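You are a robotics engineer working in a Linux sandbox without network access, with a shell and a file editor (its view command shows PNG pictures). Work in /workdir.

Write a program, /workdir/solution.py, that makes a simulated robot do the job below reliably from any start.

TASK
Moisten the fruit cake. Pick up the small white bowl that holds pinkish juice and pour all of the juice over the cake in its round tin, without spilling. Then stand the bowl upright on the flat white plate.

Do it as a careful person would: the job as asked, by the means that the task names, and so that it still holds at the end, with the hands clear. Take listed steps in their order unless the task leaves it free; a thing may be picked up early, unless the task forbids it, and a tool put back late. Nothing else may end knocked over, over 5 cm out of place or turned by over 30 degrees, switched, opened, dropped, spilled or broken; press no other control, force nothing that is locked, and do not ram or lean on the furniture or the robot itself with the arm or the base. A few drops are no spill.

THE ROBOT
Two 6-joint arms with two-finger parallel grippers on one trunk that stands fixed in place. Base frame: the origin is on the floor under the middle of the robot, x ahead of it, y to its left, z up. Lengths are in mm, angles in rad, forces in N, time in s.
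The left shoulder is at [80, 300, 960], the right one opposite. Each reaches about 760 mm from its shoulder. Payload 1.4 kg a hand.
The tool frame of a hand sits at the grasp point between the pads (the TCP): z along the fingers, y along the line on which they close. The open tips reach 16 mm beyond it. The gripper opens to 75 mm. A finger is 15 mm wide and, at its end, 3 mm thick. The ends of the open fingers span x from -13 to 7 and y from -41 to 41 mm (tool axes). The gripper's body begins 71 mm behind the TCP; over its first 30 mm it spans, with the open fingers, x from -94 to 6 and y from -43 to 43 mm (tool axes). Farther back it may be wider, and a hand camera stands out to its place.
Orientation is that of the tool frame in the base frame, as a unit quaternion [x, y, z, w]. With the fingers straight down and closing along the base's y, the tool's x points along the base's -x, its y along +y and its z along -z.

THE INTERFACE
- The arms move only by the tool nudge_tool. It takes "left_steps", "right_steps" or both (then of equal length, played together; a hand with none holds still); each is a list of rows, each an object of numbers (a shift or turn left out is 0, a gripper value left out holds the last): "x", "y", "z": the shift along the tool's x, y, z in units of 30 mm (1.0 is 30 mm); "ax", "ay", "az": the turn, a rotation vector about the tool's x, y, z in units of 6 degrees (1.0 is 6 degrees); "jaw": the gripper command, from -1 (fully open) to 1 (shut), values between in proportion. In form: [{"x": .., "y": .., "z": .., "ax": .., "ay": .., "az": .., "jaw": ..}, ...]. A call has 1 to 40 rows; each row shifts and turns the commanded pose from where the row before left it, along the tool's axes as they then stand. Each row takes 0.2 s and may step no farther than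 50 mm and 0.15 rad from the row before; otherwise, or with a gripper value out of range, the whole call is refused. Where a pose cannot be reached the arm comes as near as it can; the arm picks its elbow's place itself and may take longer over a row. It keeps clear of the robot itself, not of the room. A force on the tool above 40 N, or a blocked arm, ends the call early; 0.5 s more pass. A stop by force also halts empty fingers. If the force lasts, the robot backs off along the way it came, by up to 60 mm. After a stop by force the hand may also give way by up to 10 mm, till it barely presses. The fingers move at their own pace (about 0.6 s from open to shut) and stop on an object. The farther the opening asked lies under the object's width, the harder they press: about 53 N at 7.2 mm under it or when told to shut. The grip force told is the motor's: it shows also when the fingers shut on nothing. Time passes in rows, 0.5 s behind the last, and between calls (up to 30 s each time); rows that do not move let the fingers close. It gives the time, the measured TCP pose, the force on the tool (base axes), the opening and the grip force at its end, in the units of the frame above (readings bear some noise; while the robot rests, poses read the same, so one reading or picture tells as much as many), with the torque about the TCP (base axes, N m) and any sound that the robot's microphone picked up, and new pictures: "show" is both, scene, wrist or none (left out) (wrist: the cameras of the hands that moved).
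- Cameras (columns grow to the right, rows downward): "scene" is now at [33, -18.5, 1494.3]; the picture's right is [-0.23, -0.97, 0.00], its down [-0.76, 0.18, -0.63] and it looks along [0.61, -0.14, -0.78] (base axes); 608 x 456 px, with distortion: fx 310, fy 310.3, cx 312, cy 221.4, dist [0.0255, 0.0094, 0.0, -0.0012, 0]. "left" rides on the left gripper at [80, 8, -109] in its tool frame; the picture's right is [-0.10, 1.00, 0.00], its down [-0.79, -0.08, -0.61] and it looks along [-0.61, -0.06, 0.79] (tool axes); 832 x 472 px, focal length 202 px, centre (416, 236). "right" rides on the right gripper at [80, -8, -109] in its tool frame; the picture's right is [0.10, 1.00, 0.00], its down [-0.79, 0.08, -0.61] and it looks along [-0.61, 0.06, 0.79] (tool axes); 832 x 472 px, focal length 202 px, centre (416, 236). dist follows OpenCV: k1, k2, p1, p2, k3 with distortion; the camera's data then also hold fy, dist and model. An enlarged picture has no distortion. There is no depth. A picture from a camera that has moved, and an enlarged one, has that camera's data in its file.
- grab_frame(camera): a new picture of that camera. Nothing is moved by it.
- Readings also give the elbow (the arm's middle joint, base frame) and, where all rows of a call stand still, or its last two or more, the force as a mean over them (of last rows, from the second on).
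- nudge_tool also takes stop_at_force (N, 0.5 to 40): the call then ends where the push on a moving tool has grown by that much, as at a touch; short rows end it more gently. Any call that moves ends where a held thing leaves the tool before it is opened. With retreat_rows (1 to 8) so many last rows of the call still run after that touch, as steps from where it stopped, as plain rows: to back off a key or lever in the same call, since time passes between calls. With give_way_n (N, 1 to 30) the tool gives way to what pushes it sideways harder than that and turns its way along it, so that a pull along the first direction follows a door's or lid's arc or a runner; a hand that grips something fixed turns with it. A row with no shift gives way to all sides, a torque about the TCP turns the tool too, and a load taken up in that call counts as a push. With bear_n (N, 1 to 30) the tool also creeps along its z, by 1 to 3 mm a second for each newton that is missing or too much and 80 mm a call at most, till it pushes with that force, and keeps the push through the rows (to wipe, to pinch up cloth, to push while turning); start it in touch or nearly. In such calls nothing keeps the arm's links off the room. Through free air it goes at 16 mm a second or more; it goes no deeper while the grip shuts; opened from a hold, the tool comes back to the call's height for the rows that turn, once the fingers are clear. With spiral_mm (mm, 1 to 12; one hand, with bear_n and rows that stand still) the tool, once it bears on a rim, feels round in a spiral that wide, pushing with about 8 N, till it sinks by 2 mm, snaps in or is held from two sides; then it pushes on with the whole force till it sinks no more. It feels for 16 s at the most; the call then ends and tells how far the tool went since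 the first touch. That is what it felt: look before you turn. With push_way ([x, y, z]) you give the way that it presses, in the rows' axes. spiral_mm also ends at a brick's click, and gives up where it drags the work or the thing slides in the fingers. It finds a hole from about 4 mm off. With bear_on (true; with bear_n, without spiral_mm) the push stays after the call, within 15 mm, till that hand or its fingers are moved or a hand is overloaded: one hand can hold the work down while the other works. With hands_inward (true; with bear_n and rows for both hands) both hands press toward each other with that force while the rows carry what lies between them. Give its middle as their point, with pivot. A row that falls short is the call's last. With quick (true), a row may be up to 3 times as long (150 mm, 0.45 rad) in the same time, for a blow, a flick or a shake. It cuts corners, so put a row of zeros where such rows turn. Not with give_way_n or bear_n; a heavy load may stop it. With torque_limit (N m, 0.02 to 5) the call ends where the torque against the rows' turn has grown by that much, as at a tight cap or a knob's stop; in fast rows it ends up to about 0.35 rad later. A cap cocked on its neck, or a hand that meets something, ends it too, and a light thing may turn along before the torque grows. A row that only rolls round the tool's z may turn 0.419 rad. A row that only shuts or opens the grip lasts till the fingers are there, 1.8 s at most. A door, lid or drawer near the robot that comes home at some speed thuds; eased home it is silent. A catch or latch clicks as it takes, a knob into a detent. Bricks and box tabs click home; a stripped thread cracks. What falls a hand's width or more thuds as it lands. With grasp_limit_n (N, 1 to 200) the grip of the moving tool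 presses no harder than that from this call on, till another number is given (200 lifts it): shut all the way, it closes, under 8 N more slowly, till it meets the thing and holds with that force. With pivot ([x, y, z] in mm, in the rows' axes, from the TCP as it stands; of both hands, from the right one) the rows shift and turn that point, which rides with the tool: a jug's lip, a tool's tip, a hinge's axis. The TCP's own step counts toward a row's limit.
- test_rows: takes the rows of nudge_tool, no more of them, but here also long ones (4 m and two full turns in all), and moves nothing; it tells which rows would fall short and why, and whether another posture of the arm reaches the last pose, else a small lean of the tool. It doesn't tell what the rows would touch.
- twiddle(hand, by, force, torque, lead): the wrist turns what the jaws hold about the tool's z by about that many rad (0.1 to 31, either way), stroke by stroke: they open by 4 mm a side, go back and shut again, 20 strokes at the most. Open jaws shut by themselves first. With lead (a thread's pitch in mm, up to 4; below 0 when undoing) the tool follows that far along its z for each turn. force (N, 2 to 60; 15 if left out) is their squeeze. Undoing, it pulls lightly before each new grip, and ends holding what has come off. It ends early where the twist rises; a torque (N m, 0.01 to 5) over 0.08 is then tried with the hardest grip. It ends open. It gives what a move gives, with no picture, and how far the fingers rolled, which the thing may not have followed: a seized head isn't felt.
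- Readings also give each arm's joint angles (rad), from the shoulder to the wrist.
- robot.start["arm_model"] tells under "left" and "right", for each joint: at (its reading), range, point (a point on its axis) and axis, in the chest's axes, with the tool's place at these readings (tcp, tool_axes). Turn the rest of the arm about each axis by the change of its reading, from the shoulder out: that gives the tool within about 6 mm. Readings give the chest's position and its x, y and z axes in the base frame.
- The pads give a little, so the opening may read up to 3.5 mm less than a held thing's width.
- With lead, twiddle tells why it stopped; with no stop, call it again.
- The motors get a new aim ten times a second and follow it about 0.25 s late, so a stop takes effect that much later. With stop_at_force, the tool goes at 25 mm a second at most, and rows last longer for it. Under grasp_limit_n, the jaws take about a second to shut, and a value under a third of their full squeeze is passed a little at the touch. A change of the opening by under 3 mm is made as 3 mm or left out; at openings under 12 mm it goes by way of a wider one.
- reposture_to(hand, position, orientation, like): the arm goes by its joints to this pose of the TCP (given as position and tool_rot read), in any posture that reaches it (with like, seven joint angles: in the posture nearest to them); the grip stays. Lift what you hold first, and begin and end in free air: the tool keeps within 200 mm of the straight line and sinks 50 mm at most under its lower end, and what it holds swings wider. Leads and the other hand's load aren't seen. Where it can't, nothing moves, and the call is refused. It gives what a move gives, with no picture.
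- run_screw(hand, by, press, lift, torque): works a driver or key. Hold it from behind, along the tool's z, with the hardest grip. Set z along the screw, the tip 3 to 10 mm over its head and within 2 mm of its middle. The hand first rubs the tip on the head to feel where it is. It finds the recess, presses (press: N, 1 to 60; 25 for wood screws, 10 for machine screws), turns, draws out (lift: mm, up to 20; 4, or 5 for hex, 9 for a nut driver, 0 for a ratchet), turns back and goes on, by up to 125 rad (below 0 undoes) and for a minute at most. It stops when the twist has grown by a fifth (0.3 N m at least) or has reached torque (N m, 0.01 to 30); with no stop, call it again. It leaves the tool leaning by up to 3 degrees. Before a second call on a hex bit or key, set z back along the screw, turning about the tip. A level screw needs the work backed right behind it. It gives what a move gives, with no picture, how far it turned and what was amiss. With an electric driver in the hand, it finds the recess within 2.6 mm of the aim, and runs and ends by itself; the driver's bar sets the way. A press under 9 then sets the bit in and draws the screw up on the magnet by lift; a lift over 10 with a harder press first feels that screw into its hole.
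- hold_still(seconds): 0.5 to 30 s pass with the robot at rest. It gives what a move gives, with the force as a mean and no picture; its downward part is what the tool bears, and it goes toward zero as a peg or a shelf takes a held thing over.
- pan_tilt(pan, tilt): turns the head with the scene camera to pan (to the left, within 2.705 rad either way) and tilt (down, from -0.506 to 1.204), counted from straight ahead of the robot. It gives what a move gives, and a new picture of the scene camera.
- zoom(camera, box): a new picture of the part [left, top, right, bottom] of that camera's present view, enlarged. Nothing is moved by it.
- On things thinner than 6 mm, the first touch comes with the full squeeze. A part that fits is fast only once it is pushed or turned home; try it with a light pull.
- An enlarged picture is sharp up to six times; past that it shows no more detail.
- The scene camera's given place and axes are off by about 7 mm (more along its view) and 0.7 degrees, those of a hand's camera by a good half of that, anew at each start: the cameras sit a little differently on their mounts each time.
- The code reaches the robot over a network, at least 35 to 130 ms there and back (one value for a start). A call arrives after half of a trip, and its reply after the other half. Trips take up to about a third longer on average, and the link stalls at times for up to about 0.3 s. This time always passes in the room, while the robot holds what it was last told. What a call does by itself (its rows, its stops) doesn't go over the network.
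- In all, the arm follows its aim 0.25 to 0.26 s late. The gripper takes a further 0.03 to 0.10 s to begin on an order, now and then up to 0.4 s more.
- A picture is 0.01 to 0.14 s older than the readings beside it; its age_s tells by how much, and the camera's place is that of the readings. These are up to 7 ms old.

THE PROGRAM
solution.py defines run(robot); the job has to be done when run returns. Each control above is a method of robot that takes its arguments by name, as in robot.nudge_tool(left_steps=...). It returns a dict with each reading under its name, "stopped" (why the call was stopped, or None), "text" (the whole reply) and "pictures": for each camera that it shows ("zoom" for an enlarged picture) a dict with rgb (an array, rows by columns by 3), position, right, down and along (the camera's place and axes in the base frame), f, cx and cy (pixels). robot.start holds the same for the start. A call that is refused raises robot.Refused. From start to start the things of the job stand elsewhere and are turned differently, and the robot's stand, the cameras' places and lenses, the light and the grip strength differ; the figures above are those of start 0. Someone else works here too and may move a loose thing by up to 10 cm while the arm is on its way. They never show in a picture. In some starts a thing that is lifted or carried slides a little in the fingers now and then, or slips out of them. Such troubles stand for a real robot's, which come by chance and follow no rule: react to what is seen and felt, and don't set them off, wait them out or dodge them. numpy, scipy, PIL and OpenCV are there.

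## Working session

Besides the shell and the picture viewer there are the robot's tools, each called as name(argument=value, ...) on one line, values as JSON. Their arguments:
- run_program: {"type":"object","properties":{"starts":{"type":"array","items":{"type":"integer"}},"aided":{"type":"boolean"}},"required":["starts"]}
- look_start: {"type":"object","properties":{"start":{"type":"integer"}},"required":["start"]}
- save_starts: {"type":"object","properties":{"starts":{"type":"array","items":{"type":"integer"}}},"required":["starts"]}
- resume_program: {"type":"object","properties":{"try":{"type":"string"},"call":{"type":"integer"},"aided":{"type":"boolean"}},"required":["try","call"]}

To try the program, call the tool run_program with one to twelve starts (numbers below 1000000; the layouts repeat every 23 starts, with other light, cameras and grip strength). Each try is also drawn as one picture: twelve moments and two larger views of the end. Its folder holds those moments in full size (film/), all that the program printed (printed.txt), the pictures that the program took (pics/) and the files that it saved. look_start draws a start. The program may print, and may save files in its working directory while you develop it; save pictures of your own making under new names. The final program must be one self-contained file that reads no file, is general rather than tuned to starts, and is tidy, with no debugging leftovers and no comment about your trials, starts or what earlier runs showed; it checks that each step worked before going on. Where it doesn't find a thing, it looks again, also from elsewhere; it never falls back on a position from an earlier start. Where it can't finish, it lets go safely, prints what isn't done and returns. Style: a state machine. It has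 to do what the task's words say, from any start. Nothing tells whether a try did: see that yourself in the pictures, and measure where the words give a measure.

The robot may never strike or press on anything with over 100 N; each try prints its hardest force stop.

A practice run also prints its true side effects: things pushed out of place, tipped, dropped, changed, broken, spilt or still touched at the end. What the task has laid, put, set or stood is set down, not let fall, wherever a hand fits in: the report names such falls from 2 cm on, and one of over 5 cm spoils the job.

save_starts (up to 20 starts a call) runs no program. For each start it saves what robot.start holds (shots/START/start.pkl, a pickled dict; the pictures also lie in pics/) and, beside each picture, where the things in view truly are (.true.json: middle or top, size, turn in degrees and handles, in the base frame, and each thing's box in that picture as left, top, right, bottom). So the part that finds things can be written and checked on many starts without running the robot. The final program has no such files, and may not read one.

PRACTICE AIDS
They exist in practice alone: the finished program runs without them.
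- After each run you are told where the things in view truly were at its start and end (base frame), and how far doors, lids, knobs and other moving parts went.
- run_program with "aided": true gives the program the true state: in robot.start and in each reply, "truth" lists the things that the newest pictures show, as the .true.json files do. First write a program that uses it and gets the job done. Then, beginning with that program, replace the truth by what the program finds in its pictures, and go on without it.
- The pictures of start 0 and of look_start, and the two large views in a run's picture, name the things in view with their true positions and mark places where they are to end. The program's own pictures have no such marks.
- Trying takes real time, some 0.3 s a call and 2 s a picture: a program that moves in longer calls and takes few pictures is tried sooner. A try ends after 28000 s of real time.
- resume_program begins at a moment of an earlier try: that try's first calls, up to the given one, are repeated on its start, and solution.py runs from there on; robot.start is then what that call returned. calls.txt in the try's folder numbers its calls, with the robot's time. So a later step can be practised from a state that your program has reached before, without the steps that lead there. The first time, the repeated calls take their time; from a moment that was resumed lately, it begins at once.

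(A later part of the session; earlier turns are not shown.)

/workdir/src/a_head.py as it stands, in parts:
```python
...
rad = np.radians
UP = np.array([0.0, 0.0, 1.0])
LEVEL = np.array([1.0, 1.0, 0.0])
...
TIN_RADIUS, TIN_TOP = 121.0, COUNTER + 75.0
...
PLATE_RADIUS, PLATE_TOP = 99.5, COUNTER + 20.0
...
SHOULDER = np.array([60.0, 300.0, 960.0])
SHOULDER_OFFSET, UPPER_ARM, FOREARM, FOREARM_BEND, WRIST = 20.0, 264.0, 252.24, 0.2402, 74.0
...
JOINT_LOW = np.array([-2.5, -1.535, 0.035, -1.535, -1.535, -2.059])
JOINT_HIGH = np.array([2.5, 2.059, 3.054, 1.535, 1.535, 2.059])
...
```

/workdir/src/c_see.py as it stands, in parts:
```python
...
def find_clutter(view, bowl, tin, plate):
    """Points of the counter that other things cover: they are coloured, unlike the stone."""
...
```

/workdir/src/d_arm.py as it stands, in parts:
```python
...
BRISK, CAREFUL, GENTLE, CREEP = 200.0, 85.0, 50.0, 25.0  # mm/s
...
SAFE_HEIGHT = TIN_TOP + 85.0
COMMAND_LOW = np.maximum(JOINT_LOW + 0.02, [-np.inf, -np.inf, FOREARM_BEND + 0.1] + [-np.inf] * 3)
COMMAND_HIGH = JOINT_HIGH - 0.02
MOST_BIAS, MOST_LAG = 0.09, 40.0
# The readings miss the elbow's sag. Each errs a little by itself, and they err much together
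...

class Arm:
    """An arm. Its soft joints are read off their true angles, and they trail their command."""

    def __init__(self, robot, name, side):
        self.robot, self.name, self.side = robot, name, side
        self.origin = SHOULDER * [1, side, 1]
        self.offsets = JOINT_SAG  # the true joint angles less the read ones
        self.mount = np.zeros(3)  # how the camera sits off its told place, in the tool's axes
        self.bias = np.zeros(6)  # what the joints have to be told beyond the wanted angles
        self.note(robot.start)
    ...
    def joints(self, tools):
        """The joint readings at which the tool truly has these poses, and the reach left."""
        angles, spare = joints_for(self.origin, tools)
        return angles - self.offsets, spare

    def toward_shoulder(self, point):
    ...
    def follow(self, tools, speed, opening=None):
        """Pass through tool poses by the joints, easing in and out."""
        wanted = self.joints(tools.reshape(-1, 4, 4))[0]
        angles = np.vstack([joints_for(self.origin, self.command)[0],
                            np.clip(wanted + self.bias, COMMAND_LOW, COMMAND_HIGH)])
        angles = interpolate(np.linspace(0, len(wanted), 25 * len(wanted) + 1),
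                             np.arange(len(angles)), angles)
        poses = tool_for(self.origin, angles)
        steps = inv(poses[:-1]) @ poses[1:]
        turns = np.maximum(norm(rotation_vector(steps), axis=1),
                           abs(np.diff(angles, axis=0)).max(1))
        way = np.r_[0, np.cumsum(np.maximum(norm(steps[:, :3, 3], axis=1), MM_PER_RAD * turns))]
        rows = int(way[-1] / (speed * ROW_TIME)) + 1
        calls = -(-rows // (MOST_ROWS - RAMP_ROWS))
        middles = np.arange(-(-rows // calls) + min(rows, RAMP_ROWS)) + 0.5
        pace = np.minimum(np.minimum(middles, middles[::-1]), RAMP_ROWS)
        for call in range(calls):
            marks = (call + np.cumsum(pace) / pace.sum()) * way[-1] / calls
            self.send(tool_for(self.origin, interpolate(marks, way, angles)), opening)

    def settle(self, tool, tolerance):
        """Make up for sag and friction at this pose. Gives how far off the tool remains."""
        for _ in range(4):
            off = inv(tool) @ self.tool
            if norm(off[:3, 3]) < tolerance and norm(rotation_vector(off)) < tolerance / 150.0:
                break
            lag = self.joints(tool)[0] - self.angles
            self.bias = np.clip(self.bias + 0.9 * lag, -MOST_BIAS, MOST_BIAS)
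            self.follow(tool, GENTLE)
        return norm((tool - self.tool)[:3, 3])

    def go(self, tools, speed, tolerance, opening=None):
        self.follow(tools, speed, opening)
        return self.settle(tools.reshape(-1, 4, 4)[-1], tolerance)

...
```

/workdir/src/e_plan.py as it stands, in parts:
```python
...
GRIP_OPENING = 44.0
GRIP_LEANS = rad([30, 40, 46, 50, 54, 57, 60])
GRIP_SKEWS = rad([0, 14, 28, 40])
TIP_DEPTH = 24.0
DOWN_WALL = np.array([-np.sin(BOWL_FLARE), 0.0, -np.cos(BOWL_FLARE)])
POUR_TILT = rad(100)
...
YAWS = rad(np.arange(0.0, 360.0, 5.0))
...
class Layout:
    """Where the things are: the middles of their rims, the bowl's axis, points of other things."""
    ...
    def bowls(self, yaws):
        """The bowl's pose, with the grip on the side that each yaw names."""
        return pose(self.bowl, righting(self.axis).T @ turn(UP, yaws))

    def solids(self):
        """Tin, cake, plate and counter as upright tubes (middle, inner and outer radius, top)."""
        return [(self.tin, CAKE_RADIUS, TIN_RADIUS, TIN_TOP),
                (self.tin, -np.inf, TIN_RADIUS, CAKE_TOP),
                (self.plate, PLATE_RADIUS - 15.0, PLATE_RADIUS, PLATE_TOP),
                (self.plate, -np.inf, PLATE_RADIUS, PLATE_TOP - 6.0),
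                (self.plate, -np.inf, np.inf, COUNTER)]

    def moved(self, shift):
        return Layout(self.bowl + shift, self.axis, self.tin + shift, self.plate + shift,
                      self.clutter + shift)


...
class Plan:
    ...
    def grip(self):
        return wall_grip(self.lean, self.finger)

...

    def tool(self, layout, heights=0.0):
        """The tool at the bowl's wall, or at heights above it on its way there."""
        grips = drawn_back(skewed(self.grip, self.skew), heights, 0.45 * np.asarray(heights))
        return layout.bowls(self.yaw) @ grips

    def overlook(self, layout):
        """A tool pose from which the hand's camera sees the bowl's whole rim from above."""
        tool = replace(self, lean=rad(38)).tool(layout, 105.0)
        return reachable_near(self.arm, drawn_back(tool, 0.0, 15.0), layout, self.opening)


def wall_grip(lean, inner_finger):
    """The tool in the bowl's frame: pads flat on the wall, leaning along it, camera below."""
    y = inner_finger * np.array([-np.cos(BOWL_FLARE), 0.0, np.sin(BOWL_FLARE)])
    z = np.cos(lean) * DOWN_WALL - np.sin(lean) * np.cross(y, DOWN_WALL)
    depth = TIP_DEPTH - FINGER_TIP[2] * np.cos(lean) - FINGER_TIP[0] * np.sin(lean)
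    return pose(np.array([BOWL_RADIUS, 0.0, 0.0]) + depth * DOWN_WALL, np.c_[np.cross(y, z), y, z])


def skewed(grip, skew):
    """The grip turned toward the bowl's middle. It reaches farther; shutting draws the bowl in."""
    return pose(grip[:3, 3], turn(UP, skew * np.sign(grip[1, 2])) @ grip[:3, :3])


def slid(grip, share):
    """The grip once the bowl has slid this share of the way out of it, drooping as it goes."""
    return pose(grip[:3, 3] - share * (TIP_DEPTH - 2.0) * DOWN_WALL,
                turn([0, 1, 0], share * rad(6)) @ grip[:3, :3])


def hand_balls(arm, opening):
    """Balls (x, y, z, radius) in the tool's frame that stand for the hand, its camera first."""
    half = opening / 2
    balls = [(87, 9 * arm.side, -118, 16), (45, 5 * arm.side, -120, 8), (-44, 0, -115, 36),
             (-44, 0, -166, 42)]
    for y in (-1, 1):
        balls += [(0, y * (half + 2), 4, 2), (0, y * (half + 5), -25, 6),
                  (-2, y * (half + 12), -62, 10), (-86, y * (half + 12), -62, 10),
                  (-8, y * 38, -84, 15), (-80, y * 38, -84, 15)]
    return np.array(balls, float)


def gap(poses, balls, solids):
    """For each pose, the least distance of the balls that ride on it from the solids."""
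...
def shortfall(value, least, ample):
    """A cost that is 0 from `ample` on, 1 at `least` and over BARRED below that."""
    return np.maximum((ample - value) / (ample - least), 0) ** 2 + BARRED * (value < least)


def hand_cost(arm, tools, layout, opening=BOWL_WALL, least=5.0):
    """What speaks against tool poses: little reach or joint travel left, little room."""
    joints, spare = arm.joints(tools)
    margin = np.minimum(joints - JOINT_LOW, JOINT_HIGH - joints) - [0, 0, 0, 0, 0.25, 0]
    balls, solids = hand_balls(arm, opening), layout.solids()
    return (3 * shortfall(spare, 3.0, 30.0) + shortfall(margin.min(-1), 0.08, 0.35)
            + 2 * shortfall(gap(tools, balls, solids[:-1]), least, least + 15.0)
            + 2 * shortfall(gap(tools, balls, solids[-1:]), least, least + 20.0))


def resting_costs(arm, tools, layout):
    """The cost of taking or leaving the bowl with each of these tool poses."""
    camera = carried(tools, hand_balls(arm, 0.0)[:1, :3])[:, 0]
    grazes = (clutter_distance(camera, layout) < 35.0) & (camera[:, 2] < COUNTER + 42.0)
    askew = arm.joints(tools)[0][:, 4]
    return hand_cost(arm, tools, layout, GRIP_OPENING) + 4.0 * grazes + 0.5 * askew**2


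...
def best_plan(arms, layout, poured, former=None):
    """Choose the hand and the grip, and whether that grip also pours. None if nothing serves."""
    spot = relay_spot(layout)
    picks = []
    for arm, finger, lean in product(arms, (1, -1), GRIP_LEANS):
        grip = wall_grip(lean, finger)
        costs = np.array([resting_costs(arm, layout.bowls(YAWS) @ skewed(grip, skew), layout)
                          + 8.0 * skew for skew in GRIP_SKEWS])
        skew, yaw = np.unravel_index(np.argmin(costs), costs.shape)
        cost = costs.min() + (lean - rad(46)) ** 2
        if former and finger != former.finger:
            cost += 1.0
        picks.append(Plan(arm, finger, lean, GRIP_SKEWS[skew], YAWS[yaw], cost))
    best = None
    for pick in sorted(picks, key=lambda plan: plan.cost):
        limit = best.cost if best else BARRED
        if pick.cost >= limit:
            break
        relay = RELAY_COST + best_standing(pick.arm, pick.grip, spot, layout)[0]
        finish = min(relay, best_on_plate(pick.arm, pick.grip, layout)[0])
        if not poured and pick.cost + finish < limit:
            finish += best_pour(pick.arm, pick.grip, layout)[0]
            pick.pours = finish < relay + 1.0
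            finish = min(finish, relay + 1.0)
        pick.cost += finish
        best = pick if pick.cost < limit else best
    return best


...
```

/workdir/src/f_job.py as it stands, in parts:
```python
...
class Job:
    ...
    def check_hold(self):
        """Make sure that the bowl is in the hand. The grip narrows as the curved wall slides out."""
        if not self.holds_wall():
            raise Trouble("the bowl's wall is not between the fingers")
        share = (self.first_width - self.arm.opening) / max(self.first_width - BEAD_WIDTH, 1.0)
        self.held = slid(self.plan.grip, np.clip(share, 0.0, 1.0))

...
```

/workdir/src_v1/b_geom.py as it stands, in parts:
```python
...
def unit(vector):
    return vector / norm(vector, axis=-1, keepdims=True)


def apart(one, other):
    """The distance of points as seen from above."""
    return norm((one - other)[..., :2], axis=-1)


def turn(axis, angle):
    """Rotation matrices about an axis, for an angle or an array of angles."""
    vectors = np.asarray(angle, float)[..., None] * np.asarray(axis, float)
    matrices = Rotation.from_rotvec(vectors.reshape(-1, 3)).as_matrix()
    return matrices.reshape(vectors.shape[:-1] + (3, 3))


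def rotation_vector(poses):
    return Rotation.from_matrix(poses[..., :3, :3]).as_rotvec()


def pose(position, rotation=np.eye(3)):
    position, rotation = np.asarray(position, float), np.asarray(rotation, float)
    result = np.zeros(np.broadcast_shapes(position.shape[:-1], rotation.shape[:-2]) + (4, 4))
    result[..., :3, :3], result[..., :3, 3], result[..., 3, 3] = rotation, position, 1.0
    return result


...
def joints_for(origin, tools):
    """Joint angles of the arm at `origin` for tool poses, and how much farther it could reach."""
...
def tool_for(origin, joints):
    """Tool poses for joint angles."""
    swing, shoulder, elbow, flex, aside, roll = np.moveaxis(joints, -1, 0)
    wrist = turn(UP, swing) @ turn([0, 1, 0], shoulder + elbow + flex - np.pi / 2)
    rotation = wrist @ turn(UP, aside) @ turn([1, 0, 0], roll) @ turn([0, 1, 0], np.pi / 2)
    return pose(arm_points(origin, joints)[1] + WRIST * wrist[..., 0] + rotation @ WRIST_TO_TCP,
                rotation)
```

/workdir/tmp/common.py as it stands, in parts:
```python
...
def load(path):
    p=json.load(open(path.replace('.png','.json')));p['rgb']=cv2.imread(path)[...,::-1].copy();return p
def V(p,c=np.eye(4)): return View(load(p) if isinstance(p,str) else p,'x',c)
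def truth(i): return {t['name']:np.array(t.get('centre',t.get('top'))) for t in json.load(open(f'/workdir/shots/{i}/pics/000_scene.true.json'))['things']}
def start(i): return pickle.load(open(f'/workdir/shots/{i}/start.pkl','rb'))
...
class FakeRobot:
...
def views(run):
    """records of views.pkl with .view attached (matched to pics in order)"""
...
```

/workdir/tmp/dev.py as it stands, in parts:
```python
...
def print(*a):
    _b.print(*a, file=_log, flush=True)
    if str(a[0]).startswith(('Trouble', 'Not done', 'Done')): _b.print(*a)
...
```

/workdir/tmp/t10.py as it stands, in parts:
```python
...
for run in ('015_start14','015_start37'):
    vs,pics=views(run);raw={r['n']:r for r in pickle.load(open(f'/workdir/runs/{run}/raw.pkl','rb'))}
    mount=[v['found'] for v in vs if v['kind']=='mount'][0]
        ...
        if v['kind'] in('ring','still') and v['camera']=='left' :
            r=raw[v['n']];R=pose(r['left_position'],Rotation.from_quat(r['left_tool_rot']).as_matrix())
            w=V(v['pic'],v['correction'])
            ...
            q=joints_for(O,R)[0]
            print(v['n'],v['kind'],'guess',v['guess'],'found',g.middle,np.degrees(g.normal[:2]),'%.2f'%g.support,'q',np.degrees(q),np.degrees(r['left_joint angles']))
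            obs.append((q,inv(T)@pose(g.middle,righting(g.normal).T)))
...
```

```bash
cd /workdir && cat > tmp/cal12.py <<'E'
exec(open('/workdir/tmp/common.py').read())
OBS=pickle.load(open('/workdir/tmp/obs3.pkl','rb'))
G={}
for o in OBS:
    o['O']=SHOULDER*[1,o['side'],1];o['q']=joints_for(o['O'],o['R'])[0]
    if o['q'][2]<rad(28): continue
    G.setdefault((int(o['run'].split('start')[1]),o['side']),[]).append(o)
def torque(q):
    a=q[1];b=q[1]+q[2]-FOREARM_BEND;c=q[1]+q[2]+q[3]
    t3=np.sin(c)*.15*1.;t2=t3+np.sin(b)*.252*1.5;t1=t2+np.sin(a)*.264*2.4
    return np.array([0,t1,t2,t3,0,0])
def err(o,p):
    T=tool_for(o['O'],o['q']+rad(p[:6])+rad(np.r_[0,p[12:15],0,0])*torque(o['q']))@pose(p[6:9],turn(rad(p[9:12]),1.))
    m=T@o['seen'];r=unit((o['true']-o['O'])*LEVEL);t=np.cross(UP,r);d=m[:3,3]-o['true']
    return np.r_[d@r,d@t,d[2],np.degrees([m[:3,2]@r,m[:3,2]@t])]
for name,sd in (('joints',[8]*6+[2]*3+[.4]*3+[.01]*3),('joints+sag',[8]*6+[2]*3+[.4]*3+[3]*3),('tool',[.5]*6+[20]*3+[8]*3+[1]*3)):
  print(name)
  for k,os_ in G.items():
    if len(os_)<3: continue
    f=least_squares(lambda p:np.r_[np.concatenate([err(o,p)/[1.5,1.5,1,.25,.25] for o in os_]),p/sd],np.zeros(15))
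    print(' ',k,len(os_),'cost %.0f'%f.cost,f.x[:6],f.x[6:9],f.x[9:12],f.x[12:],'rms',np.sqrt((np.array([err(o,f.x) for o in os_])**2).mean(0)))
E
python3 tmp/cal12.py; grep -n "#4[6-9]" runs/015_start14/log.txt | cut -c1-250;  grep -n "#1[1-9] " runs/016_start14/log.txt | cut -c1-250
```

```text
joints
  (12, -1) 4 cost 36 [ 1.6 -1.   1.1 -2.6 -2.4  0.5] [ 3.8  6.2 -3.8] [ 0.8 -0.6 -0.2] [ 0. -0. -0.] rms [2.9 3.  0.7 0.4 0.3]
  (19, -1) 4 cost 67 [-1.8  0.1  3.8  2.   1.8 -2. ] [-1.5 -5.6  4.4] [-0.7  0.5  0.2] [-0.  0.  0.] rms [3.4 3.  3.7 0.6 0.1]
  (4, -1) 4 cost 51 [-2.1  3.9 -2.5  4.7  0.9 -2.6] [ 0.   0.9 -2.2] [-0.4 -0.1 -0. ] [0. 0. 0.] rms [2.9 2.5 2.9 0.7 0.4]
  (14, 1) 6 cost 118 [ -0.8  -5.5  10.9 -10.2   0.2   1.3] [  3.2  -7.  -12.9] [-0.7 -1.1  0.2] [ 0. -0. -0.] rms [5.8 1.6 2.7 0.5 0.2]
  (15, 1) 5 cost 13 [ 1.3 -0.3  2.2 -0.8 -2.6 -0.9] [-0.6 -1.5  1.5] [0.1 1.  0. ] [ 0. -0. -0.] rms [0.8 1.7 0.3 0.2 0.3]
  (2, 1) 3 cost 14 [ 0.1 -0.   0.4 -1.3 -0.5  0.4] [ 3.7 -2.1 -3.7] [-0.5 -0.3  0.1] [ 0. -0. -0.] rms [1.3 1.7 1.2 0.3 0.3]
  (37, 1) 11 cost 144 [ -1.   -7.1  15.2 -13.5   0.2   1.4] [  1.1  -3.9 -15.2] [-0.5 -0.6  0.1] [0. 0. 0.] rms [4.5 1.7 1.9 0.6 0.1]
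  (18, -1) 4 cost 15 [-0.9  1.9 -0.8  1.7 -0.2 -1.9] [ 0.1  0.3 -0.1] [ 0.2  0.  -0. ] [0. 0. 0.] rms [1.7 1.1 0.7 0.5 0.3]
joints+sag
  (12, -1) 4 cost 36 [ 1.7 -1.   1.9 -2.6 -2.6  0.6] [ 3.8  6.  -3.9] [ 0.8 -0.6 -0.2] [-0.  -1.7 -0.5] rms [2.9 3.  0.6 0.4 0.3]
  (19, -1) 4 cost 32 [-2.   4.6 -1.4  3.1  1.9 -1.9] [-1.2 -3.2 -0.3] [-0.4  0.3  0.1] [-3.2  4.8  2. ] rms [3.4 3.2 1.3 0.4 0.1]
  (4, -1) 4 cost 45 [-2.3  3.5 -5.8  4.1  1.5 -3. ] [-0.2  0.8 -1.1] [-0.3 -0.1 -0. ] [0.1 7.5 4.5] rms [2.6 2.4 2.6 0.6 0.3]
  (14, 1) 6 cost 102 [ -0.2 -13.6  19.2 -13.3  -1.2   2.1] [-1.1 -4.9 -8.4] [-0.6 -0.5  0.2] [ 5.  -4.4 -2.9] rms [6.  2.1 1.7 0.6 0.1]
  (15, 1) 5 cost 13 [ 1.3 -0.4  2.5 -0.8 -2.5 -0.9] [-0.6 -1.4  1.5] [0.1 1.  0. ] [ 0.1 -0.5 -0.7] rms [0.8 1.8 0.3 0.2 0.3]
  (2, 1) 3 cost 8 [-0.2 -2.4  3.  -2.1  0.1  0.2] [ 2.5 -0.8 -0.9] [-0.2 -0.1  0. ] [ 1.5 -1.8 -0.9] rms [0.9 1.2 0.4 0.3 0.3]
  (37, 1) 11 cost 139 [ -0.7 -10.9  18.3 -14.7  -0.5   1.8] [ -1.   -3.1 -11.9] [-0.5 -0.3  0.1] [ 2.3 -0.4 -2.3] rms [4.7 1.9 1.7 0.6 0.1]
  (18, -1) 4 cost 14 [-0.9  1.  -0.3  1.3 -0.4 -1.6] [-0.3  0.8  0.7] [ 0.3  0.1 -0. ] [0.6 0.2 0.8] rms [1.8 1.1 0.8 0.4 0.3]
tool
  (12, -1) 4 cost 12 [-0.3  0.1 -0.5 -0.3 -0.   0. ] [-3.7 18.4 -3.9] [ 3.  -1.  -0.2] [-0.3 -0.6  0. ] rms [1.3 1.3 0.6 0.3 0.4]
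  (19, -1) 4 cost 37 [ 0.6  1.1  1.3  0.1  0.  -0. ] [ 21.8 -18.1   5.2] [-3.5  2.1 -1.6] [-1.4  3.6  0.5] rms [3.3 1.5 1.4 0.4 0.1]
  (4, -1) 4 cost 53 [-0.5  0.9  0.2  0.  -0.7 -0. ] [11.3 -7.9 -0.3] [-3.9  1.5 -3.1] [1.6 1.5 0.7] rms [3.4 2.9 3.  0.6 0.1]
  (14, 1) 6 cost 60 [ 1.3  0.2 -0.7 -1.2  0.1 -0. ] [ -9.1 -29.6 -13.3] [-1.9 -3.2  2. ] [ 0.4 -2.2 -0.8] rms [3.4 2.5 1.4 0.4 0.5]
  (15, 1) 5 cost 20 [ 0.7  0.1  0.7 -0.2 -1.2 -0. ] [ 2.  -1.6  2.7] [ 0.6  1.2 -1.7] [-0.1  1.1 -0.1] rms [0.8 2.7 0.6 0.3 0.2]
  (2, 1) 3 cost 7 [ 0.1 -0.3 -0.3 -0.5 -0.2 -0. ] [ 6.3 -5.  -2.2] [-0.6 -0.3  0.2] [ 0.5 -0.7 -0.3] rms [0.7 1.6 0.3 0.2 0.3]
  (37, 1) 11 cost 109 [ 1.4  0.7 -0.7 -1.8 -0.  -0. ] [-10.6 -31.9 -14.5] [-1.8 -2.6  2.2] [ 0.2 -2.3 -1.1] rms [3.3 2.8 1.4 0.5 0.4]
  (18, -1) 4 cost 15 [-0.5  0.1  0.1  0.1  0.1 -0. ] [ 0.7 -7.7  3.7] [ 1.3  1.1 -1.8] [1.  0.3 0.1] rms [1.9 1.6 0.7 0.4 0.3]
99:    #46 zoom {'camera': 'scene', 'box': [252, 129, 345, 198]} t=None
104:    #47 l 20r t=118.2 at [ 607.5  101.7 1039.3] cmderr [-0.3  3.2 -1.7] dq [ 0.3  2.  -4.   3.  -0.  -0.3] bias [0. 0. 0. 0. 0. 0.] spare 4 w 61.0 F 10  
105:    #48 l  1r t=119.0 at [ 610.1  100.2 1043.5] cmderr [2.2 1.8 2. ] dq [ 0.3  2.6 -5.4  3.1 -0.  -0.3] bias [0. 0. 0. 0. 0. 0.] spare 3 w 61.0 F 8  
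112:    #49 l 20r t=124.6 at [ 263.5  559.4 1153.5] cmderr [ -0.7  -0.  -15. ] dq [-0.4  0.4  1.5  0.4  1.   0.3] bias [0. 0. 0. 0. 0. 0.] spare 192 w 75.0 F 4  
27:    #11 l 11r t=29.8 at [ 684.4   57.  1027.7] cmderr [-2.8  0.5 13.2] dq [-0.1 -2.   1.4 -0.4  0.2 -0.2] bias [0. 0. 0. 0. 0. 0.] spare 10 w 56.0 F 5  
28:    #12 l  4r t=31.1 at [ 688.7   55.5 1010.9] cmderr [-1.6 -0.4  8.1] dq [-0.1 -1.2  0.8 -0.3  0.2 -0.1] bias [ 0.1  1.8 -1.2  0.4 -0.1  0.2] spare 8 w 56.0 F 1  
29:    #13 l  1r t=31.9 at [ 688.7   55.5 1010.8] cmderr [-1.6 -0.4  8. ] dq [-0.1 -1.2  0.9 -0.3  0.2 -0.1] bias [ 0.1  1.8 -1.2  0.4 -0.1  0.2] spare 8 w 56.0 F 1  
35:    #14 l  8r t=34.7 at [699.9  57.1 996.7] cmderr [-1.6 -0.1 -5.6] dq [ 0.   0.6 -0.6  1.  -0.3  0.4] bias [ 0.1  1.8 -1.2  0.4 -0.1  0.2] spare 2 w 61.0 F 10  
36:    #15 l  4r t=36.1 at [ 699.7   58.3 1023.9] cmderr [ 0.9 -0.   5.3] dq [ 0.1 -1.3  1.9 -1.7 -0.2  0.3] bias [-0.  -0.4  0.4 -0.8  0.3 -0.3] spare 4 w 61.0 F 2  
37:    #16 l  4r t=37.5 at [699.2  58.2 999.5] cmderr [  0.    0.9 -10.7] dq [ 0.1  1.6 -1.5  1.2 -0.2  0.4] bias [-0.   1.1 -1.7  1.4  0.2 -0.3] spare 1 w 61.0 F 10  
38:    #17 l  4r t=38.8 at [ 697.9   58.5 1033.5] cmderr [1.4 0.8 9.5] dq [ 0.1 -1.6  2.  -2.  -0.   0.2] bias [-0.1 -1.3  1.2 -0.9  0.2 -0.4] spare 4 w 61.0 F 12  
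39:    #18 l  4r t=40.3 at [ 698.2   58.  1005.5] cmderr [ 0.5  1.2 -1.4] dq [0.1 0.1 0.  0.  0.1 0.1] bias [-0.1  1.3 -1.7  1.7  0.  -0.2] spare 2 w 61.0 F 7  
40:    #19 l  1r t=41.1 at [699.5  57.5 992.6] cmderr [  0.5   1.1 -14.3] dq [ 0.1  2.6 -2.9  1.9  0.1  0.2] bias [-0.1  1.3 -1.7  1.7  0.  -0.2] spare 1 w 61.0 F 9  
```

```bash
cd /workdir && python3 - <<'E'
exec(open('/workdir/tmp/common.py').read())
for run,ns in (('015_start14',(35,48)),('016_start14',(19,36)),('016_start37',(28,45,63))):
    vs,pics=views(run);raw={r['n']:r for r in pickle.load(open(f'/workdir/runs/{run}/raw.pkl','rb'))}
    for v in vs:
        if v['n'] in ns and v['kind']=='ring':
            j=json.load(open(v['pic'].replace('.png','.json')));print(run,v['n'],j.get('age_s'))
            for n in range(v['n']-2,v['n']+1):
                if n in raw: r=raw[n];print('    ',n,r['time'],np.degrees(r['left_joint angles']),r['left_position'],r['left_ft_force'],r['stopped'])
E
grep -n "#6[0-3]" runs/016_start37/log.txt | cut -c1-250; cat runs/016_start37/calls.txt | sed -n 55,66p | cut -c1-300
```

```text
015_start14 35 0.045
     34 86.6 [ 22.6  47.4   0.   32.   62.   88.5 -35.5] [591.2, 101.4, 1031.7] [-0.5, -0.8, 1.6] None
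     35 87.4 [ 22.6  47.4   0.   32.   61.9  88.5 -35.5] [591.2, 101.4, 1032.6] [4.2, -2.4, 3.9] None
015_start14 48 0.046
     47 118.2 [ 21.5  49.8   0.   28.2  64.5  85.7 -38.6] [594.6, 105.4, 1026.6] [-8.6, 2.6, -4.2] None
     48 119.0 [ 21.5  50.3   0.   27.   64.5  85.7 -38.6] [597.1, 104.0, 1030.3] [6.4, -2.8, 4.1] None
016_start14 19 0.015
     17 38.8 [ 19.1  58.5   0.   27.6  35.4  75.5 -33.2] [688.7, 63.4, 1017.3] [-10.4, 4.6, -3.6] None
     18 40.3 [ 19.1  62.7   0.   23.   39.8  75.6 -33.2] [686.5, 63.8, 989.7] [-6.3, 2.7, -0.6] None
     19 41.1 [ 19.1  64.8   0.   20.7  41.3  75.6 -33.2] [686.5, 63.7, 976.8] [8.5, -2.8, 0.6] None
016_start14 36 0.026
     34 85.1 [ 22.5  58.1   0.   17.8  73.   87.2 -37.5] [586.4, 102.6, 993.0] [1.5, -1.1, 0.9] stopped in row 20 (left hand): the arm was blocked; the commanded pose is now the measured one
     35 85.9 [ 22.5  55.5   0.   17.9  69.8  87.2 -37.7] [595.4, 98.3, 1023.1] [-4.3, 2.1, 0.2] None
     36 86.7 [ 22.5  55.5   0.   16.1  70.   87.2 -37.7] [596.8, 97.3, 1033.3] [-0.1, 0.9, 1.9] None
016_start37 28 0.027
     26 71.1 [ 21.   59.4   0.   19.3  73.1  85.5 -39.3] [587.8, 112.7, 971.7] [7.1, -2.5, -1.5] stopped in row 20 (left hand): the arm was blocked; the commanded pose is now the measured one
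     27 72.0 [ 21.1  56.    0.   17.   70.8  85.4 -39.4] [598.1, 107.9, 1020.9] [-3.1, 2.1, 1.7] None
     28 72.9 [ 21.   56.8   0.   16.   71.4  85.3 -39.5] [598.4, 108.5, 1017.7] [1.5, -0.5, 1.0] None
016_start37 45 0.033
     43 116.5 [ 18.8  60.    0.   17.   74.1  82.  -43. ] [594.8, 124.3, 977.8] [5.0, -1.7, -1.6] stopped in row 20 (left hand): the arm was blocked; the commanded pose is now the measured one
     44 117.3 [ 18.9  55.5   0.   16.6  70.7  81.8 -43. ] [604.5, 119.6, 1029.2] [-1.0, 1.4, 2.0] None
     45 118.2 [ 18.9  55.5   0.   16.3  70.8  81.7 -43. ] [604.4, 119.5, 1030.9] [-0.3, -0.1, 1.6] None
016_start37 63 0.039
     61 163.0 [ 22.6  57.3   0.   20.7  71.2  86.6 -38.4] [586.9, 99.4, 987.1] [6.7, -2.6, 0.4] None
     62 164.3 [ 22.5  55.3   0.   23.1  69.3  86.5 -38.4] [588.4, 99.4, 995.9] [6.8, -2.5, 1.8] stopped in row 1 (left hand): the arm was blocked; the commanded pose is now the measured one
     63 165.2 [ 22.6  56.9   0.   16.6  72.3  86.5 -38.5] [589.5, 97.9, 1011.7] [-4.4, 2.9, 0.2] None
154:    #60 zoom {'camera': 'scene', 'box': [269, 150, 338, 202]} t=None
160:    #61 l 20r t=163.0 at [ 610.7   88.9 1020.6] cmderr [ -1.8   2.  -14.5] dq [ 0.1  0.9  0.9  0.3  0.  -0.3] bias [0. 0. 0. 0. 0. 0.] spare 1 w 50.0 F 7  
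161:    #63 reposture_to (array([ 588.7,   97.4, 1001.6]), array([ 589.5,   97.9, 1011.7]), None) t=165.2
162:    #63 l  1r t=165.2 at [ 612.6   87.7 1047.6] cmderr [ 0.8  0.5 10.1] dq [ 0.   0.1 -2.2  0.8  0.2 -0.3] bias [0. 0. 0. 0. 0. 0.] spare 0 w 50.0 F 5  
55 144.5 s reposture_to
56 147.7 s nudge_tool
57 152.8 s nudge_tool
58 153.7 s reposture_to
59 154.8 s pan_tilt
60 157.2 s zoom
61 163.0 s nudge_tool
62 164.3 s nudge_tool
63 165.2 s reposture_to
64 169.2 s nudge_tool
65 170.7 s nudge_tool
66 172.2 s nudge_tool
```

```bash
cd /workdir && cat > tmp/t9.py <<'E'
exec(open('tmp/common.py').read())
r=FakeRobot(14);a=Arm(r,'left',1.);b=Arm(r,'right',-1.)
T=truth(14);v=V(start(14)['pictures']['scene'])
L=Layout(np.r_[T['small bowl'][:2],947.5],UP,np.r_[T['cake tin'][:2],TIN_TOP],np.r_[T['side plate'][:2],PLATE_TOP],None);L.clutter=find_clutter(v,L.bowl,L.tin,L.plate)
a.offsets=rad([0,-3.6,8.1,-9.8,-1,2.2]);LL=L.moved(np.array([31.,-2,0]))
for arm,L,name in ((a,LL,'left'),(b,L,'right no offsets')):
 print(name)
 for finger in (1,-1):
  for lean in rad([50,57,62,68]):
    for skew in rad([0,28,40,55,70]):
        tools=L.bowls(YAWS)@skewed(wall_grip(lean,finger),skew)
        j,sp=arm.joints(tools);k=np.argmax(sp)
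        if sp[k]>-5: print(finger,round(np.degrees(lean)),round(np.degrees(skew)),'yaw %.0f spare %.0f'%(np.degrees(YAWS[k]),sp[k]),np.degrees(j[k]),'counter gap %.0f'%gap(tools[k],hand_balls(arm,44),L.solids()[-1:]),'things %.0f'%gap(tools[k],hand_balls(arm,44),L.solids()[:-1]),'cost %.1f'%resting_costs(arm,tools,L).min())
E
python3 tmp/t9.py; python3 - <<'E'
exec(open('/workdir/tmp/common.py').read())
for i in range(23):
    T=truth(i);b=T['small bowl'];print(i,b[:2],'L %.0f R %.0f'%(apart(b,SHOULDER),apart(b,SHOULDER*[1,-1,1])),'tin R %.0f'%apart(T['cake tin'],SHOULDER*[1,-1,1]),'plate L %.0f R %.0f'%(apart(T['side plate'],SHOULDER),apart(T['side plate'],SHOULDER*[1,-1,1])))
E
```

```text
left
1 62 28 yaw 195 spare -4 [-21.5  81.    5.7  34.7 -11.   30.4] counter gap 3 things 22 cost 608.3
1 62 40 yaw 185 spare 1 [-21.2  77.3  12.9  30.9  -9.4  29.6] counter gap 3 things 15 cost 506.6
1 62 55 yaw 170 spare 5 [-20.1  73.3  21.   27.  -10.4  30.1] counter gap 3 things 8 cost 206.4
1 62 70 yaw 160 spare 6 [-20.5  72.3  23.1  25.5  -5.6  27.7] counter gap 3 things 2 cost 207.0
1 68 28 yaw 195 spare 11 [-20.5  71.5  28.8  15.8 -15.1  29.5] counter gap -12 things 26 cost 208.3
1 68 40 yaw 185 spare 15 [-20.3  69.1  33.7  13.2 -13.5  28.8] counter gap -12 things 19 cost 207.7
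1 68 55 yaw 175 spare 19 [-20.8  67.3  37.2  11.   -8.3  26.9] counter gap -12 things 11 cost 207.7
1 68 70 yaw 165 spare 21 [-21.2  66.7  38.5  10.2  -3.2  25. ] counter gap -12 things 5 cost 207.8
-1 62 28 yaw 125 spare -3 [-19.2  80.9   5.7  34.8  13.6 -35.1] counter gap -5 things 69 cost 610.2
-1 62 40 yaw 135 spare 1 [-19.4  77.2  13.1  30.9  12.  -34.3] counter gap -5 things 67 cost 508.2
-1 62 55 yaw 150 spare 5 [-20.6  73.3  20.9  27.1  13.  -34.8] counter gap -5 things 70 cost 207.1
-1 62 70 yaw 160 spare 6 [-20.2  72.3  23.1  25.6   8.2 -32.4] counter gap -5 things 67 cost 206.8
-1 68 28 yaw 125 spare 10 [-20.2  71.5  28.8  15.9  17.8 -34.2] counter gap -19 things 66 cost 211.3
-1 68 40 yaw 135 spare 15 [-20.4  69.1  33.6  13.3  16.1 -33.5] counter gap -19 things 65 cost 210.6
-1 68 55 yaw 145 spare 19 [-19.9  67.3  37.3  11.1  10.9 -31.5] counter gap -19 things 64 cost 210.2
-1 68 70 yaw 155 spare 21 [-19.5  66.7  38.6  10.2   5.8 -29.6] counter gap -19 things 59 cost 210.0
right no offsets
1 62 28 yaw 240 spare -3 [ 25.3  77.3  12.3  25.1 -13.6  33.4] counter gap -5 things 62 cost 509.4
1 62 40 yaw 230 spare 1 [ 25.6  73.3  20.3  20.9 -12.   32.6] counter gap -5 things 62 cost 507.9
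1 62 55 yaw 220 spare 5 [25.2 69.7 27.7 16.7 -7.2 30.2] counter gap -5 things 58 cost 207.1
1 62 70 yaw 205 spare 6 [26.3 68.6 29.8 15.8 -8.2 30.7] counter gap -5 things 66 cost 206.8
1 68 28 yaw 240 spare 11 [ 26.4  67.9  35.4   6.3 -17.8  32.4] counter gap -19 things 59 cost 211.3
1 68 40 yaw 230 spare 15 [ 26.6  65.5  40.2   3.7 -16.2  31.7] counter gap -19 things 59 cost 210.6
1 68 55 yaw 220 spare 20 [ 26.1  63.6  44.    1.3 -11.   29.7] counter gap -19 things 54 cost 210.2
1 68 70 yaw 210 spare 21 [25.6 63.  45.3  0.3 -5.9 27.8] counter gap -19 things 50 cost 210.0
-1 62 28 yaw 175 spare -3 [ 26.1  77.3  12.3  25.6  16.8 -35. ] counter gap 3 things 28 cost 507.5
-1 62 40 yaw 185 spare 1 [ 25.9  73.6  19.6  21.7  15.2 -34.2] counter gap 3 things 21 cost 506.0
-1 62 55 yaw 195 spare 5 [ 26.3  69.5  27.9  16.9  10.4 -31.8] counter gap 3 things 17 cost 205.2
-1 62 70 yaw 205 spare 6 [ 26.6  68.6  29.8  15.6   5.6 -29.4] counter gap 3 things 15 cost 205.1
-1 68 28 yaw 170 spare 11 [ 26.6  67.9  35.6   5.8  15.1 -31.3] counter gap -12 things 35 cost 208.3
-1 68 40 yaw 180 spare 16 [ 26.4  65.4  40.4   3.2  13.4 -30.6] counter gap -12 things 28 cost 207.6
-1 68 55 yaw 190 spare 20 [ 26.9  63.7  43.9   1.2   8.2 -28.7] counter gap -12 things 25 cost 207.2
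-1 68 70 yaw 205 spare 21 [ 25.7  63.   45.3   0.5   9.3 -29.1] counter gap -12 things 15 cost 207.1
0 [483. -22.] L 532 R 506 tin R 507 plate L 393 R 588
1 [687. -17.] L 703 R 688 tin R 476 plate L 457 R 529
2 [659.  58.] L 646 R 698 tin R 400 plate L 400 R 661
3 [461.  -9.] L 506 R 495 tin R 352 plate L 360 R 599
4 [530. -30.] L 574 R 542 tin R 474 plate L 386 R 586
5 [634.  24.] L 637 R 659 tin R 642 plate L 425 R 692
6 [536. 125.] L 507 R 638 tin R 492 plate L 490 R 775
7 [474. -20.] L 523 R 500 tin R 451 plate L 368 R 590
8 [653.  -7.] L 668 R 661 tin R 513 plate L 362 R 588
9 [668.  53.] L 656 R 703 tin R 577 plate L 414 R 716
10 [576. -19.] L 607 R 588 tin R 530 plate L 347 R 599
11 [458.  10.] L 492 R 504 tin R 339 plate L 364 R 622
12 [662.  62.] L 647 R 702 tin R 550 plate L 415 R 577
13 [514.  -5.] L 547 R 541 tin R 605 plate L 410 R 625
14 [747.  37.] L 736 R 765 tin R 530 plate L 454 R 692
15 [682.  58.] L 667 R 718 tin R 579 plate L 470 R 748
16 [492. -52.] L 557 R 498 tin R 420 plate L 391 R 606
17 [491.  -1.] L 526 R 525 tin R 433 plate L 360 R 606
18 [493.   9.] L 522 R 532 tin R 337 plate L 344 R 626
19 [637.  58.] L 626 R 679 tin R 543 plate L 358 R 590
20 [725.  22.] L 721 R 739 tin R 456 plate L 435 R 665
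21 [530.  20.] L 547 R 569 tin R 452 plate L 403 R 634
22 [645.  17.] L 650 R 665 tin R 439 plate L 372 R 655
```

```bash
cd /workdir && python3 - <<'E'
p='src/d_arm.py';s=open(p).read()
s=s.replace("""COMMAND_LOW = np.maximum(JOINT_LOW + 0.02, [-np.inf, -np.inf, FOREARM_BEND + 0.1] + [-np.inf] * 3)
COMMAND_HIGH = JOINT_HIGH - 0.02
""","""LEAST_ELBOW = rad(29)  # a straighter arm is hard to steer
""")
s=s.replace('''class Arm:
''','''def within_limits(angles):
    """Joint angles that can be told. An arm that is too straight draws in along its length."""
    lack = np.maximum(LEAST_ELBOW - angles[:, 2:3], 0.0)
    return np.clip(angles + lack * [0, -0.49, 1, -0.51, 0, 0], JOINT_LOW + 0.02, JOINT_HIGH - 0.02)


class Arm:
''')
s=s.replace("""        return angles - self.offsets, spare
""","""        least_bend = max(LEAST_ELBOW + self.offsets[2] - FOREARM_BEND, 0.0)
        return angles - self.offsets, spare - (UPPER_ARM + FOREARM) * (1 - np.cos(least_bend / 2))
""")
s=s.replace("""        angles = np.vstack([joints_for(self.origin, self.command)[0],
                            np.clip(wanted + self.bias, COMMAND_LOW, COMMAND_HIGH)])
""","""        angles = np.vstack([joints_for(self.origin, self.command)[0],
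                            within_limits(wanted + self.bias)])
""")
s=s.replace("""        for _ in range(4):
            off = inv(tool) @ self.tool
            if norm(off[:3, 3]) < tolerance and norm(rotation_vector(off)) < tolerance / 150.0:
                break
            lag = self.joints(tool)[0] - self.angles
            self.bias = np.clip(self.bias + 0.9 * lag, -MOST_BIAS, MOST_BIAS)
            self.follow(tool, GENTLE)
""","""        wanted = within_limits(self.joints(tool[None])[0])[0]
        for _ in range(4):
            off = inv(tool_for(self.origin, wanted + self.offsets)) @ self.tool
            if norm(off[:3, 3]) < tolerance and norm(rotation_vector(off)) < tolerance / 150.0:
                break
            self.bias = np.clip(self.bias + 0.8 * (wanted - self.angles), -MOST_BIAS, MOST_BIAS)
            self.follow(tool, CREEP)
""")
open(p,'w').write(s)

p='src/e_plan.py';s=open(p).read()
s=s.replace("""GRIP_LEANS = rad([30, 40, 46, 50, 54, 57, 60])
GRIP_SKEWS = rad([0, 14, 28, 40])
TIP_DEPTH = 24.0
""","""GRIP_LEANS = rad([30, 40, 46, 50, 54, 57, 60, 63, 66])
GRIP_SKEWS = rad([0, 14, 28, 40])
""")
s=s.replace('''def wall_grip(lean, inner_finger):''','''def tip_depth(lean):
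    """How far down the wall the fingers go. The flattest grips go less far, for the camera's sake."""
    return np.interp(lean, rad([60, 66]), [24.0, 13.0])


def wall_grip(lean, inner_finger):''')
s=s.replace("depth = TIP_DEPTH - FINGER","depth = tip_depth(lean) - FINGER")
a=s.index("def slid(");b=s.index("def hand_balls")
s=s[:a]+s[b:]
s=s.replace('''    def tool(self, layout, heights=0.0):''','''    def slid(self, share):
        """The grip once the bowl has slid this share of the way out of it, drooping as it goes."""
        return pose(self.grip[:3, 3] - share * (tip_depth(self.lean) - 2.0) * DOWN_WALL,
                    turn([0, 1, 0], share * rad(6)) @ self.grip[:3, :3])

    def tool(self, layout, heights=0.0):''')
s=s.replace("3 * shortfall(spare, 3.0, 30.0)","3 * shortfall(spare, -1.0, 26.0)")
s=s.replace("cost = costs.min() + (lean - rad(46)) ** 2","cost = costs.min() + (lean - rad(46)) ** 2 + 0.3 * (tip_depth(0.0) - tip_depth(lean))")
open(p,'w').write(s)
p='src/f_job.py';s=open(p).read()
s=s.replace("slid(self.plan.grip, np.clip(share, 0.0, 1.0))","self.plan.slid(np.clip(share, 0.0, 1.0))")
open(p,'w').write(s)
E
cat tmp/t8.py; cat > tmp/t9.py <<'E'
exec(open('tmp/common.py').read())
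r=FakeRobot(14);a=Arm(r,'left',1.);b=Arm(r,'right',-1.)
T=truth(14);v=V(start(14)['pictures']['scene'])
L=Layout(np.r_[T['small bowl'][:2],947.5],UP,np.r_[T['cake tin'][:2],TIN_TOP],np.r_[T['side plate'][:2],PLATE_TOP],None);L.clutter=find_clutter(v,L.bowl,L.tin,L.plate)
for off,sh in (([0,0,1.5,0,0,0],0),([-0.3,-4,6.8,-8,.1,1.3],15),([0,-3.8,7.9,-9.6,-1,2.2],24),([0,-3.6,8.1,-9.8,-1,2.2],31),([0,-3.6,8.1,-9.8,-1,2.2],38)):
    a.offsets=rad(off);LL=L.moved(np.array([sh,-2.,0]))
    p=best_plan([a],LL,False)
    if not p: print(sh,None);continue
    j,sp=a.joints(p.tool(LL));print(sh,p.finger,np.degrees([p.lean,p.skew,p.yaw]),p.pours,'cost %.1f'%p.cost,'spare %.0f'%sp,np.degrees(j),'counter gap %.0f'%gap(p.tool(LL),hand_balls(a,44),LL.solids()[-1:]),'things %.0f'%gap(p.tool(LL),hand_balls(a,44),LL.solids()[:-1]),a.joints(p.tool(LL,[100.,80,40]))[1],a.joints(p.overlook(LL))[1])
E
python3 tmp/t9.py; python3 tmp/t8.py
```

```text
exec(open('tmp/common.py').read())
r=FakeRobot(0);arms=[Arm(r,'left',1.),Arm(r,'right',-1.)]
def lowest(a,A,B,L,op=44):
    q=np.linspace(a.joints(A)[0],a.joints(B)[0],40);T=tool_for(a.origin,q)
    return gap(T,hand_balls(a,op),L.solids()).min()
for i in range(23):
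    T=truth(i);v=V(start(i)['pictures']['scene'])
    L=Layout(np.r_[T['small bowl'][:2],947.5],UP,np.r_[T['cake tin'][:2],TIN_TOP],np.r_[T['side plate'][:2],PLATE_TOP],None);L.clutter=find_clutter(v,L.bowl,L.tin,L.plate)
    t0=time.time();p=best_plan(arms,L,False)
    if p is None: print(i,'NONE');continue
    a=p.arm
    park=tool_for(a.origin,PARKED*[a.side,1,1,1,1,1])
    G=p.tool(L);look=p.overlook(L);cam=carried(look,np.array([[80.,0,-109]]))[0]-L.bowl
    o=f"{i} {a.name} f{np.sign(p.grip[1,2]):.0f} lean {abs(np.degrees(np.arcsin(p.grip[1,2]))):.0f} skew {np.degrees(p.skew):.0f} pours {p.pours} cost {p.cost:.1f} | cam {norm(cam[:2]):.0f},{cam[2]:.0f} c {hand_cost(a,look,L,44):.1f} gap {lowest(a,park,look,L):.0f} desc spare {a.joints(p.tool(L,[100,60,30.,0]))[1]}"
    top=climb(a,p.grip,G@inv(p.grip),L)
    o+=f" climb {hand_cost(a,top@p.grip,L).max():.1f}"
    c,pp=best_pour(a,p.grip,L);cur=top[-1]
    if p.pours:
        b=pour_bowls(*pp,0.);o+=f" >cake {hand_cost(a,sweep(a,cur,b)@p.grip,L).max():.1f} pour {c:.1f}";cur=b
        s=best_showing(a,p.grip,b,L,v.position);o+=f" show {None if s is None else round(np.degrees(tilt_of(s[:3,2])))}";cur=b if s is None else s
    c,rest=best_on_plate(a,p.grip,L)
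    if c<BARRED and p.pours:
        w=climb(a,p.grip,rest,L);ov=reachable_near(a,drawn_back(w[-1]@p.grip,0,70),L,3)@inv(p.grip)
        o+=f" >plate {hand_cost(a,sweep(a,cur,ov)@p.grip,L).max():.1f} back {apart(ov[:3,3],w[-1][:3,3]):.0f} rest {c:.1f}"
    else: o+=f" relay {relay_spot(L)}"
    print(o,f"{time.time()-t0:.1f}s")
0 1 [ 57.  14. 205.] False cost 11.0 spare -1 [-23.2  67.7  28.1  23.2 -11.3  34.5] counter gap 15 things 31 [4.8 5.6 4.4] 13.079188471218991
15 1 [ 63.  28. 195.] False cost 16.5 spare 5 [-21.7  67.5  33.9  18.9 -12.2  30.8] counter gap 5 things 21 [12.2 12.7 10.6] 0.35167667663854196
24 1 [ 63.  40. 180.] False cost 19.3 spare -0 [-19.9  69.2  29.   23.  -15.7  32.2] counter gap 5 things 15 [6.5 7.1 5.5] -0.312292242033795
31 None
38 None
0 right f1 lean 46 skew 0 pours True cost 0.6 | cam 206,127 c 0.0 gap 81 desc spare [146.2 159.2 165.7 169. ] climb 0.0 >cake 0.0 pour 0.1 show 25 >plate 0.0 back 70 rest 0.4 1.2s
1 right f-1 lean 54 skew 0 pours True cost 0.6 | cam 249,127 c 0.3 gap 102 desc spare [27.9 29.9 28.8 25.4] climb 0.6 >cake 0.6 pour 0.1 show 19 >plate 0.0 back 70 rest 0.4 0.3s
2 right f-1 lean 54 skew 0 pours True cost 0.8 | cam 249,127 c 0.0 gap 99 desc spare [20.7 24.1 24.  21.7] climb 0.5 >cake 0.5 pour 0.1 show 17 >plate 0.0 back 70 rest 0.4 0.6s
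3 right f-1 lean 46 skew 0 pours True cost 0.6 | cam 206,127 c 0.0 gap 91 desc spare [142.2 155.5 162.2 165.9] climb 0.0 >cake 0.0 pour 0.1 show 14 >plate 0.0 back 70 rest 0.4 1.1s
4 right f-1 lean 54 skew 0 pours True cost 0.6 | cam 206,127 c 0.0 gap 96 desc spare [147.1 157.  161.  161.9] climb 0.1 >cake 0.0 pour 0.1 show 20 >plate 0.0 back 70 rest 0.4 1.3s
5 right f-1 lean 54 skew 0 pours True cost 0.8 | cam 238,127 c 0.0 gap 126 desc spare [48.  50.9 50.4 47.5] climb 0.3 >cake 0.3 pour 0.3 show 25 >plate 0.1 back 70 rest 0.4 1.1s
6 left f1 lean 54 skew 0 pours True cost 0.7 | cam 206,127 c 0.0 gap 126 desc spare [172.5 185.  190.7 193.2] climb 0.1 >cake 0.0 pour 0.2 show 15 >plate 0.2 back 70 rest 0.4 0.6s
7 right f1 lean 50 skew 0 pours True cost 0.6 | cam 206,127 c 0.0 gap 79 desc spare [161.8 175.  181.3 184.5] climb 0.0 >cake 0.0 pour 0.1 show 24 >plate 0.0 back 70 rest 0.4 0.9s
8 right f1 lean 50 skew 0 pours True cost 0.6 | cam 222,127 c 0.0 gap 69 desc spare [40.3 44.2 44.5 42.4] climb 0.6 >cake 0.6 pour 0.1 show 26 >plate 0.0 back 70 rest 0.4 0.8s
9 right f-1 lean 60 skew 0 pours True cost 3.6 | cam 269,127 c 1.9 gap 91 desc spare [25.1 25.2 22.7 18. ] climb 2.0 >cake 0.3 pour 0.1 show 25 >plate 0.0 back 70 rest 1.4 1.3s
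10 right f1 lean 50 skew 0 pours True cost 0.6 | cam 206,127 c 0.0 gap 70 desc spare [101.9 109.9 112.9 113.1] climb 0.0 >cake 0.0 pour 0.1 show 26 >plate 0.0 back 70 rest 0.4 1.2s
11 right f1 lean 46 skew 0 pours True cost 0.6 | cam 206,127 c 0.0 gap 76 desc spare [147.  160.2 166.6 170.1] climb 0.0 >cake 0.0 pour 0.1 show 21 >plate 0.0 back 70 rest 0.4 1.1s
12 right f-1 lean 57 skew 0 pours True cost 1.4 | cam 266,127 c 0.4 gap 96 desc spare [24.2 25.1 23.3 19.2] climb 0.7 >cake 0.4 pour 0.1 show 23 >plate 0.0 back 70 rest 0.5 1.0s
13 right f-1 lean 50 skew 0 pours True cost 0.7 | cam 206,127 c 0.0 gap 126 desc spare [134.3 144.5 148.9 150.4] climb 0.0 >cake 0.0 pour 0.2 show 24 >plate 0.3 back 70 rest 0.4 1.3s
14 left f1 lean 57 skew 14 pours False cost 10.8 | cam 286,127 c 0.6 gap 136 desc spare [5.4 6.2 4.2 0.2] climb 3.3 relay [542.2  22.2 947.5] 0.6s
15 left f1 lean 50 skew 0 pours False cost 5.1 | cam 237,127 c 0.1 gap 136 desc spare [29.5 32.6 32.3 29.8] climb 0.7 relay [579.5  43.5 947.5] 1.1s
16 right f-1 lean 50 skew 0 pours True cost 0.6 | cam 206,127 c 0.0 gap 92 desc spare [164.  177.4 183.9 187.2] climb 0.0 >cake 0.0 pour 0.1 show 19 >plate 0.0 back 70 rest 0.4 1.0s
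17 right f-1 lean 46 skew 0 pours True cost 0.6 | cam 206,127 c 0.0 gap 95 desc spare [134.6 146.5 152.1 154.7] climb 0.0 >cake 0.0 pour 0.1 show 23 >plate 0.0 back 70 rest 0.4 1.0s
18 right f1 lean 46 skew 0 pours True cost 0.6 | cam 206,127 c 0.0 gap 81 desc spare [129.4 140.8 146.  148.3] climb 0.0 >cake 0.0 pour 0.1 show 20 >plate 0.0 back 70 rest 0.4 1.1s
19 right f-1 lean 54 skew 0 pours True cost 0.6 | cam 249,127 c 0.2 gap 102 desc spare [33.5 35.7 34.7 31.5] climb 0.4 >cake 0.4 pour 0.1 show 24 >plate 0.0 back 70 rest 0.4 1.0s
20 left f1 lean 57 skew 0 pours True cost 3.2 | cam 260,127 c 0.9 gap 136 desc spare [ 9.4 11.4 10.4  7.2] climb 2.0 >cake 0.9 pour 0.6 show 12 >plate 0.2 back 70 rest 0.5 0.3s
21 right f-1 lean 50 skew 0 pours True cost 0.6 | cam 206,127 c 0.0 gap 92 desc spare [ 90.4  98.5 101.5 102. ] climb 0.0 >cake 0.0 pour 0.1 show 23 >plate 0.0 back 70 rest 0.4 1.0s
22 right f-1 lean 50 skew 0 pours True cost 0.6 | cam 233,127 c 0.0 gap 103 desc spare [33.9 37.3 37.1 34.7] climb 0.6 >cake 0.6 pour 0.1 show 25 >plate 0.0 back 70 rest 0.4 1.0s
```

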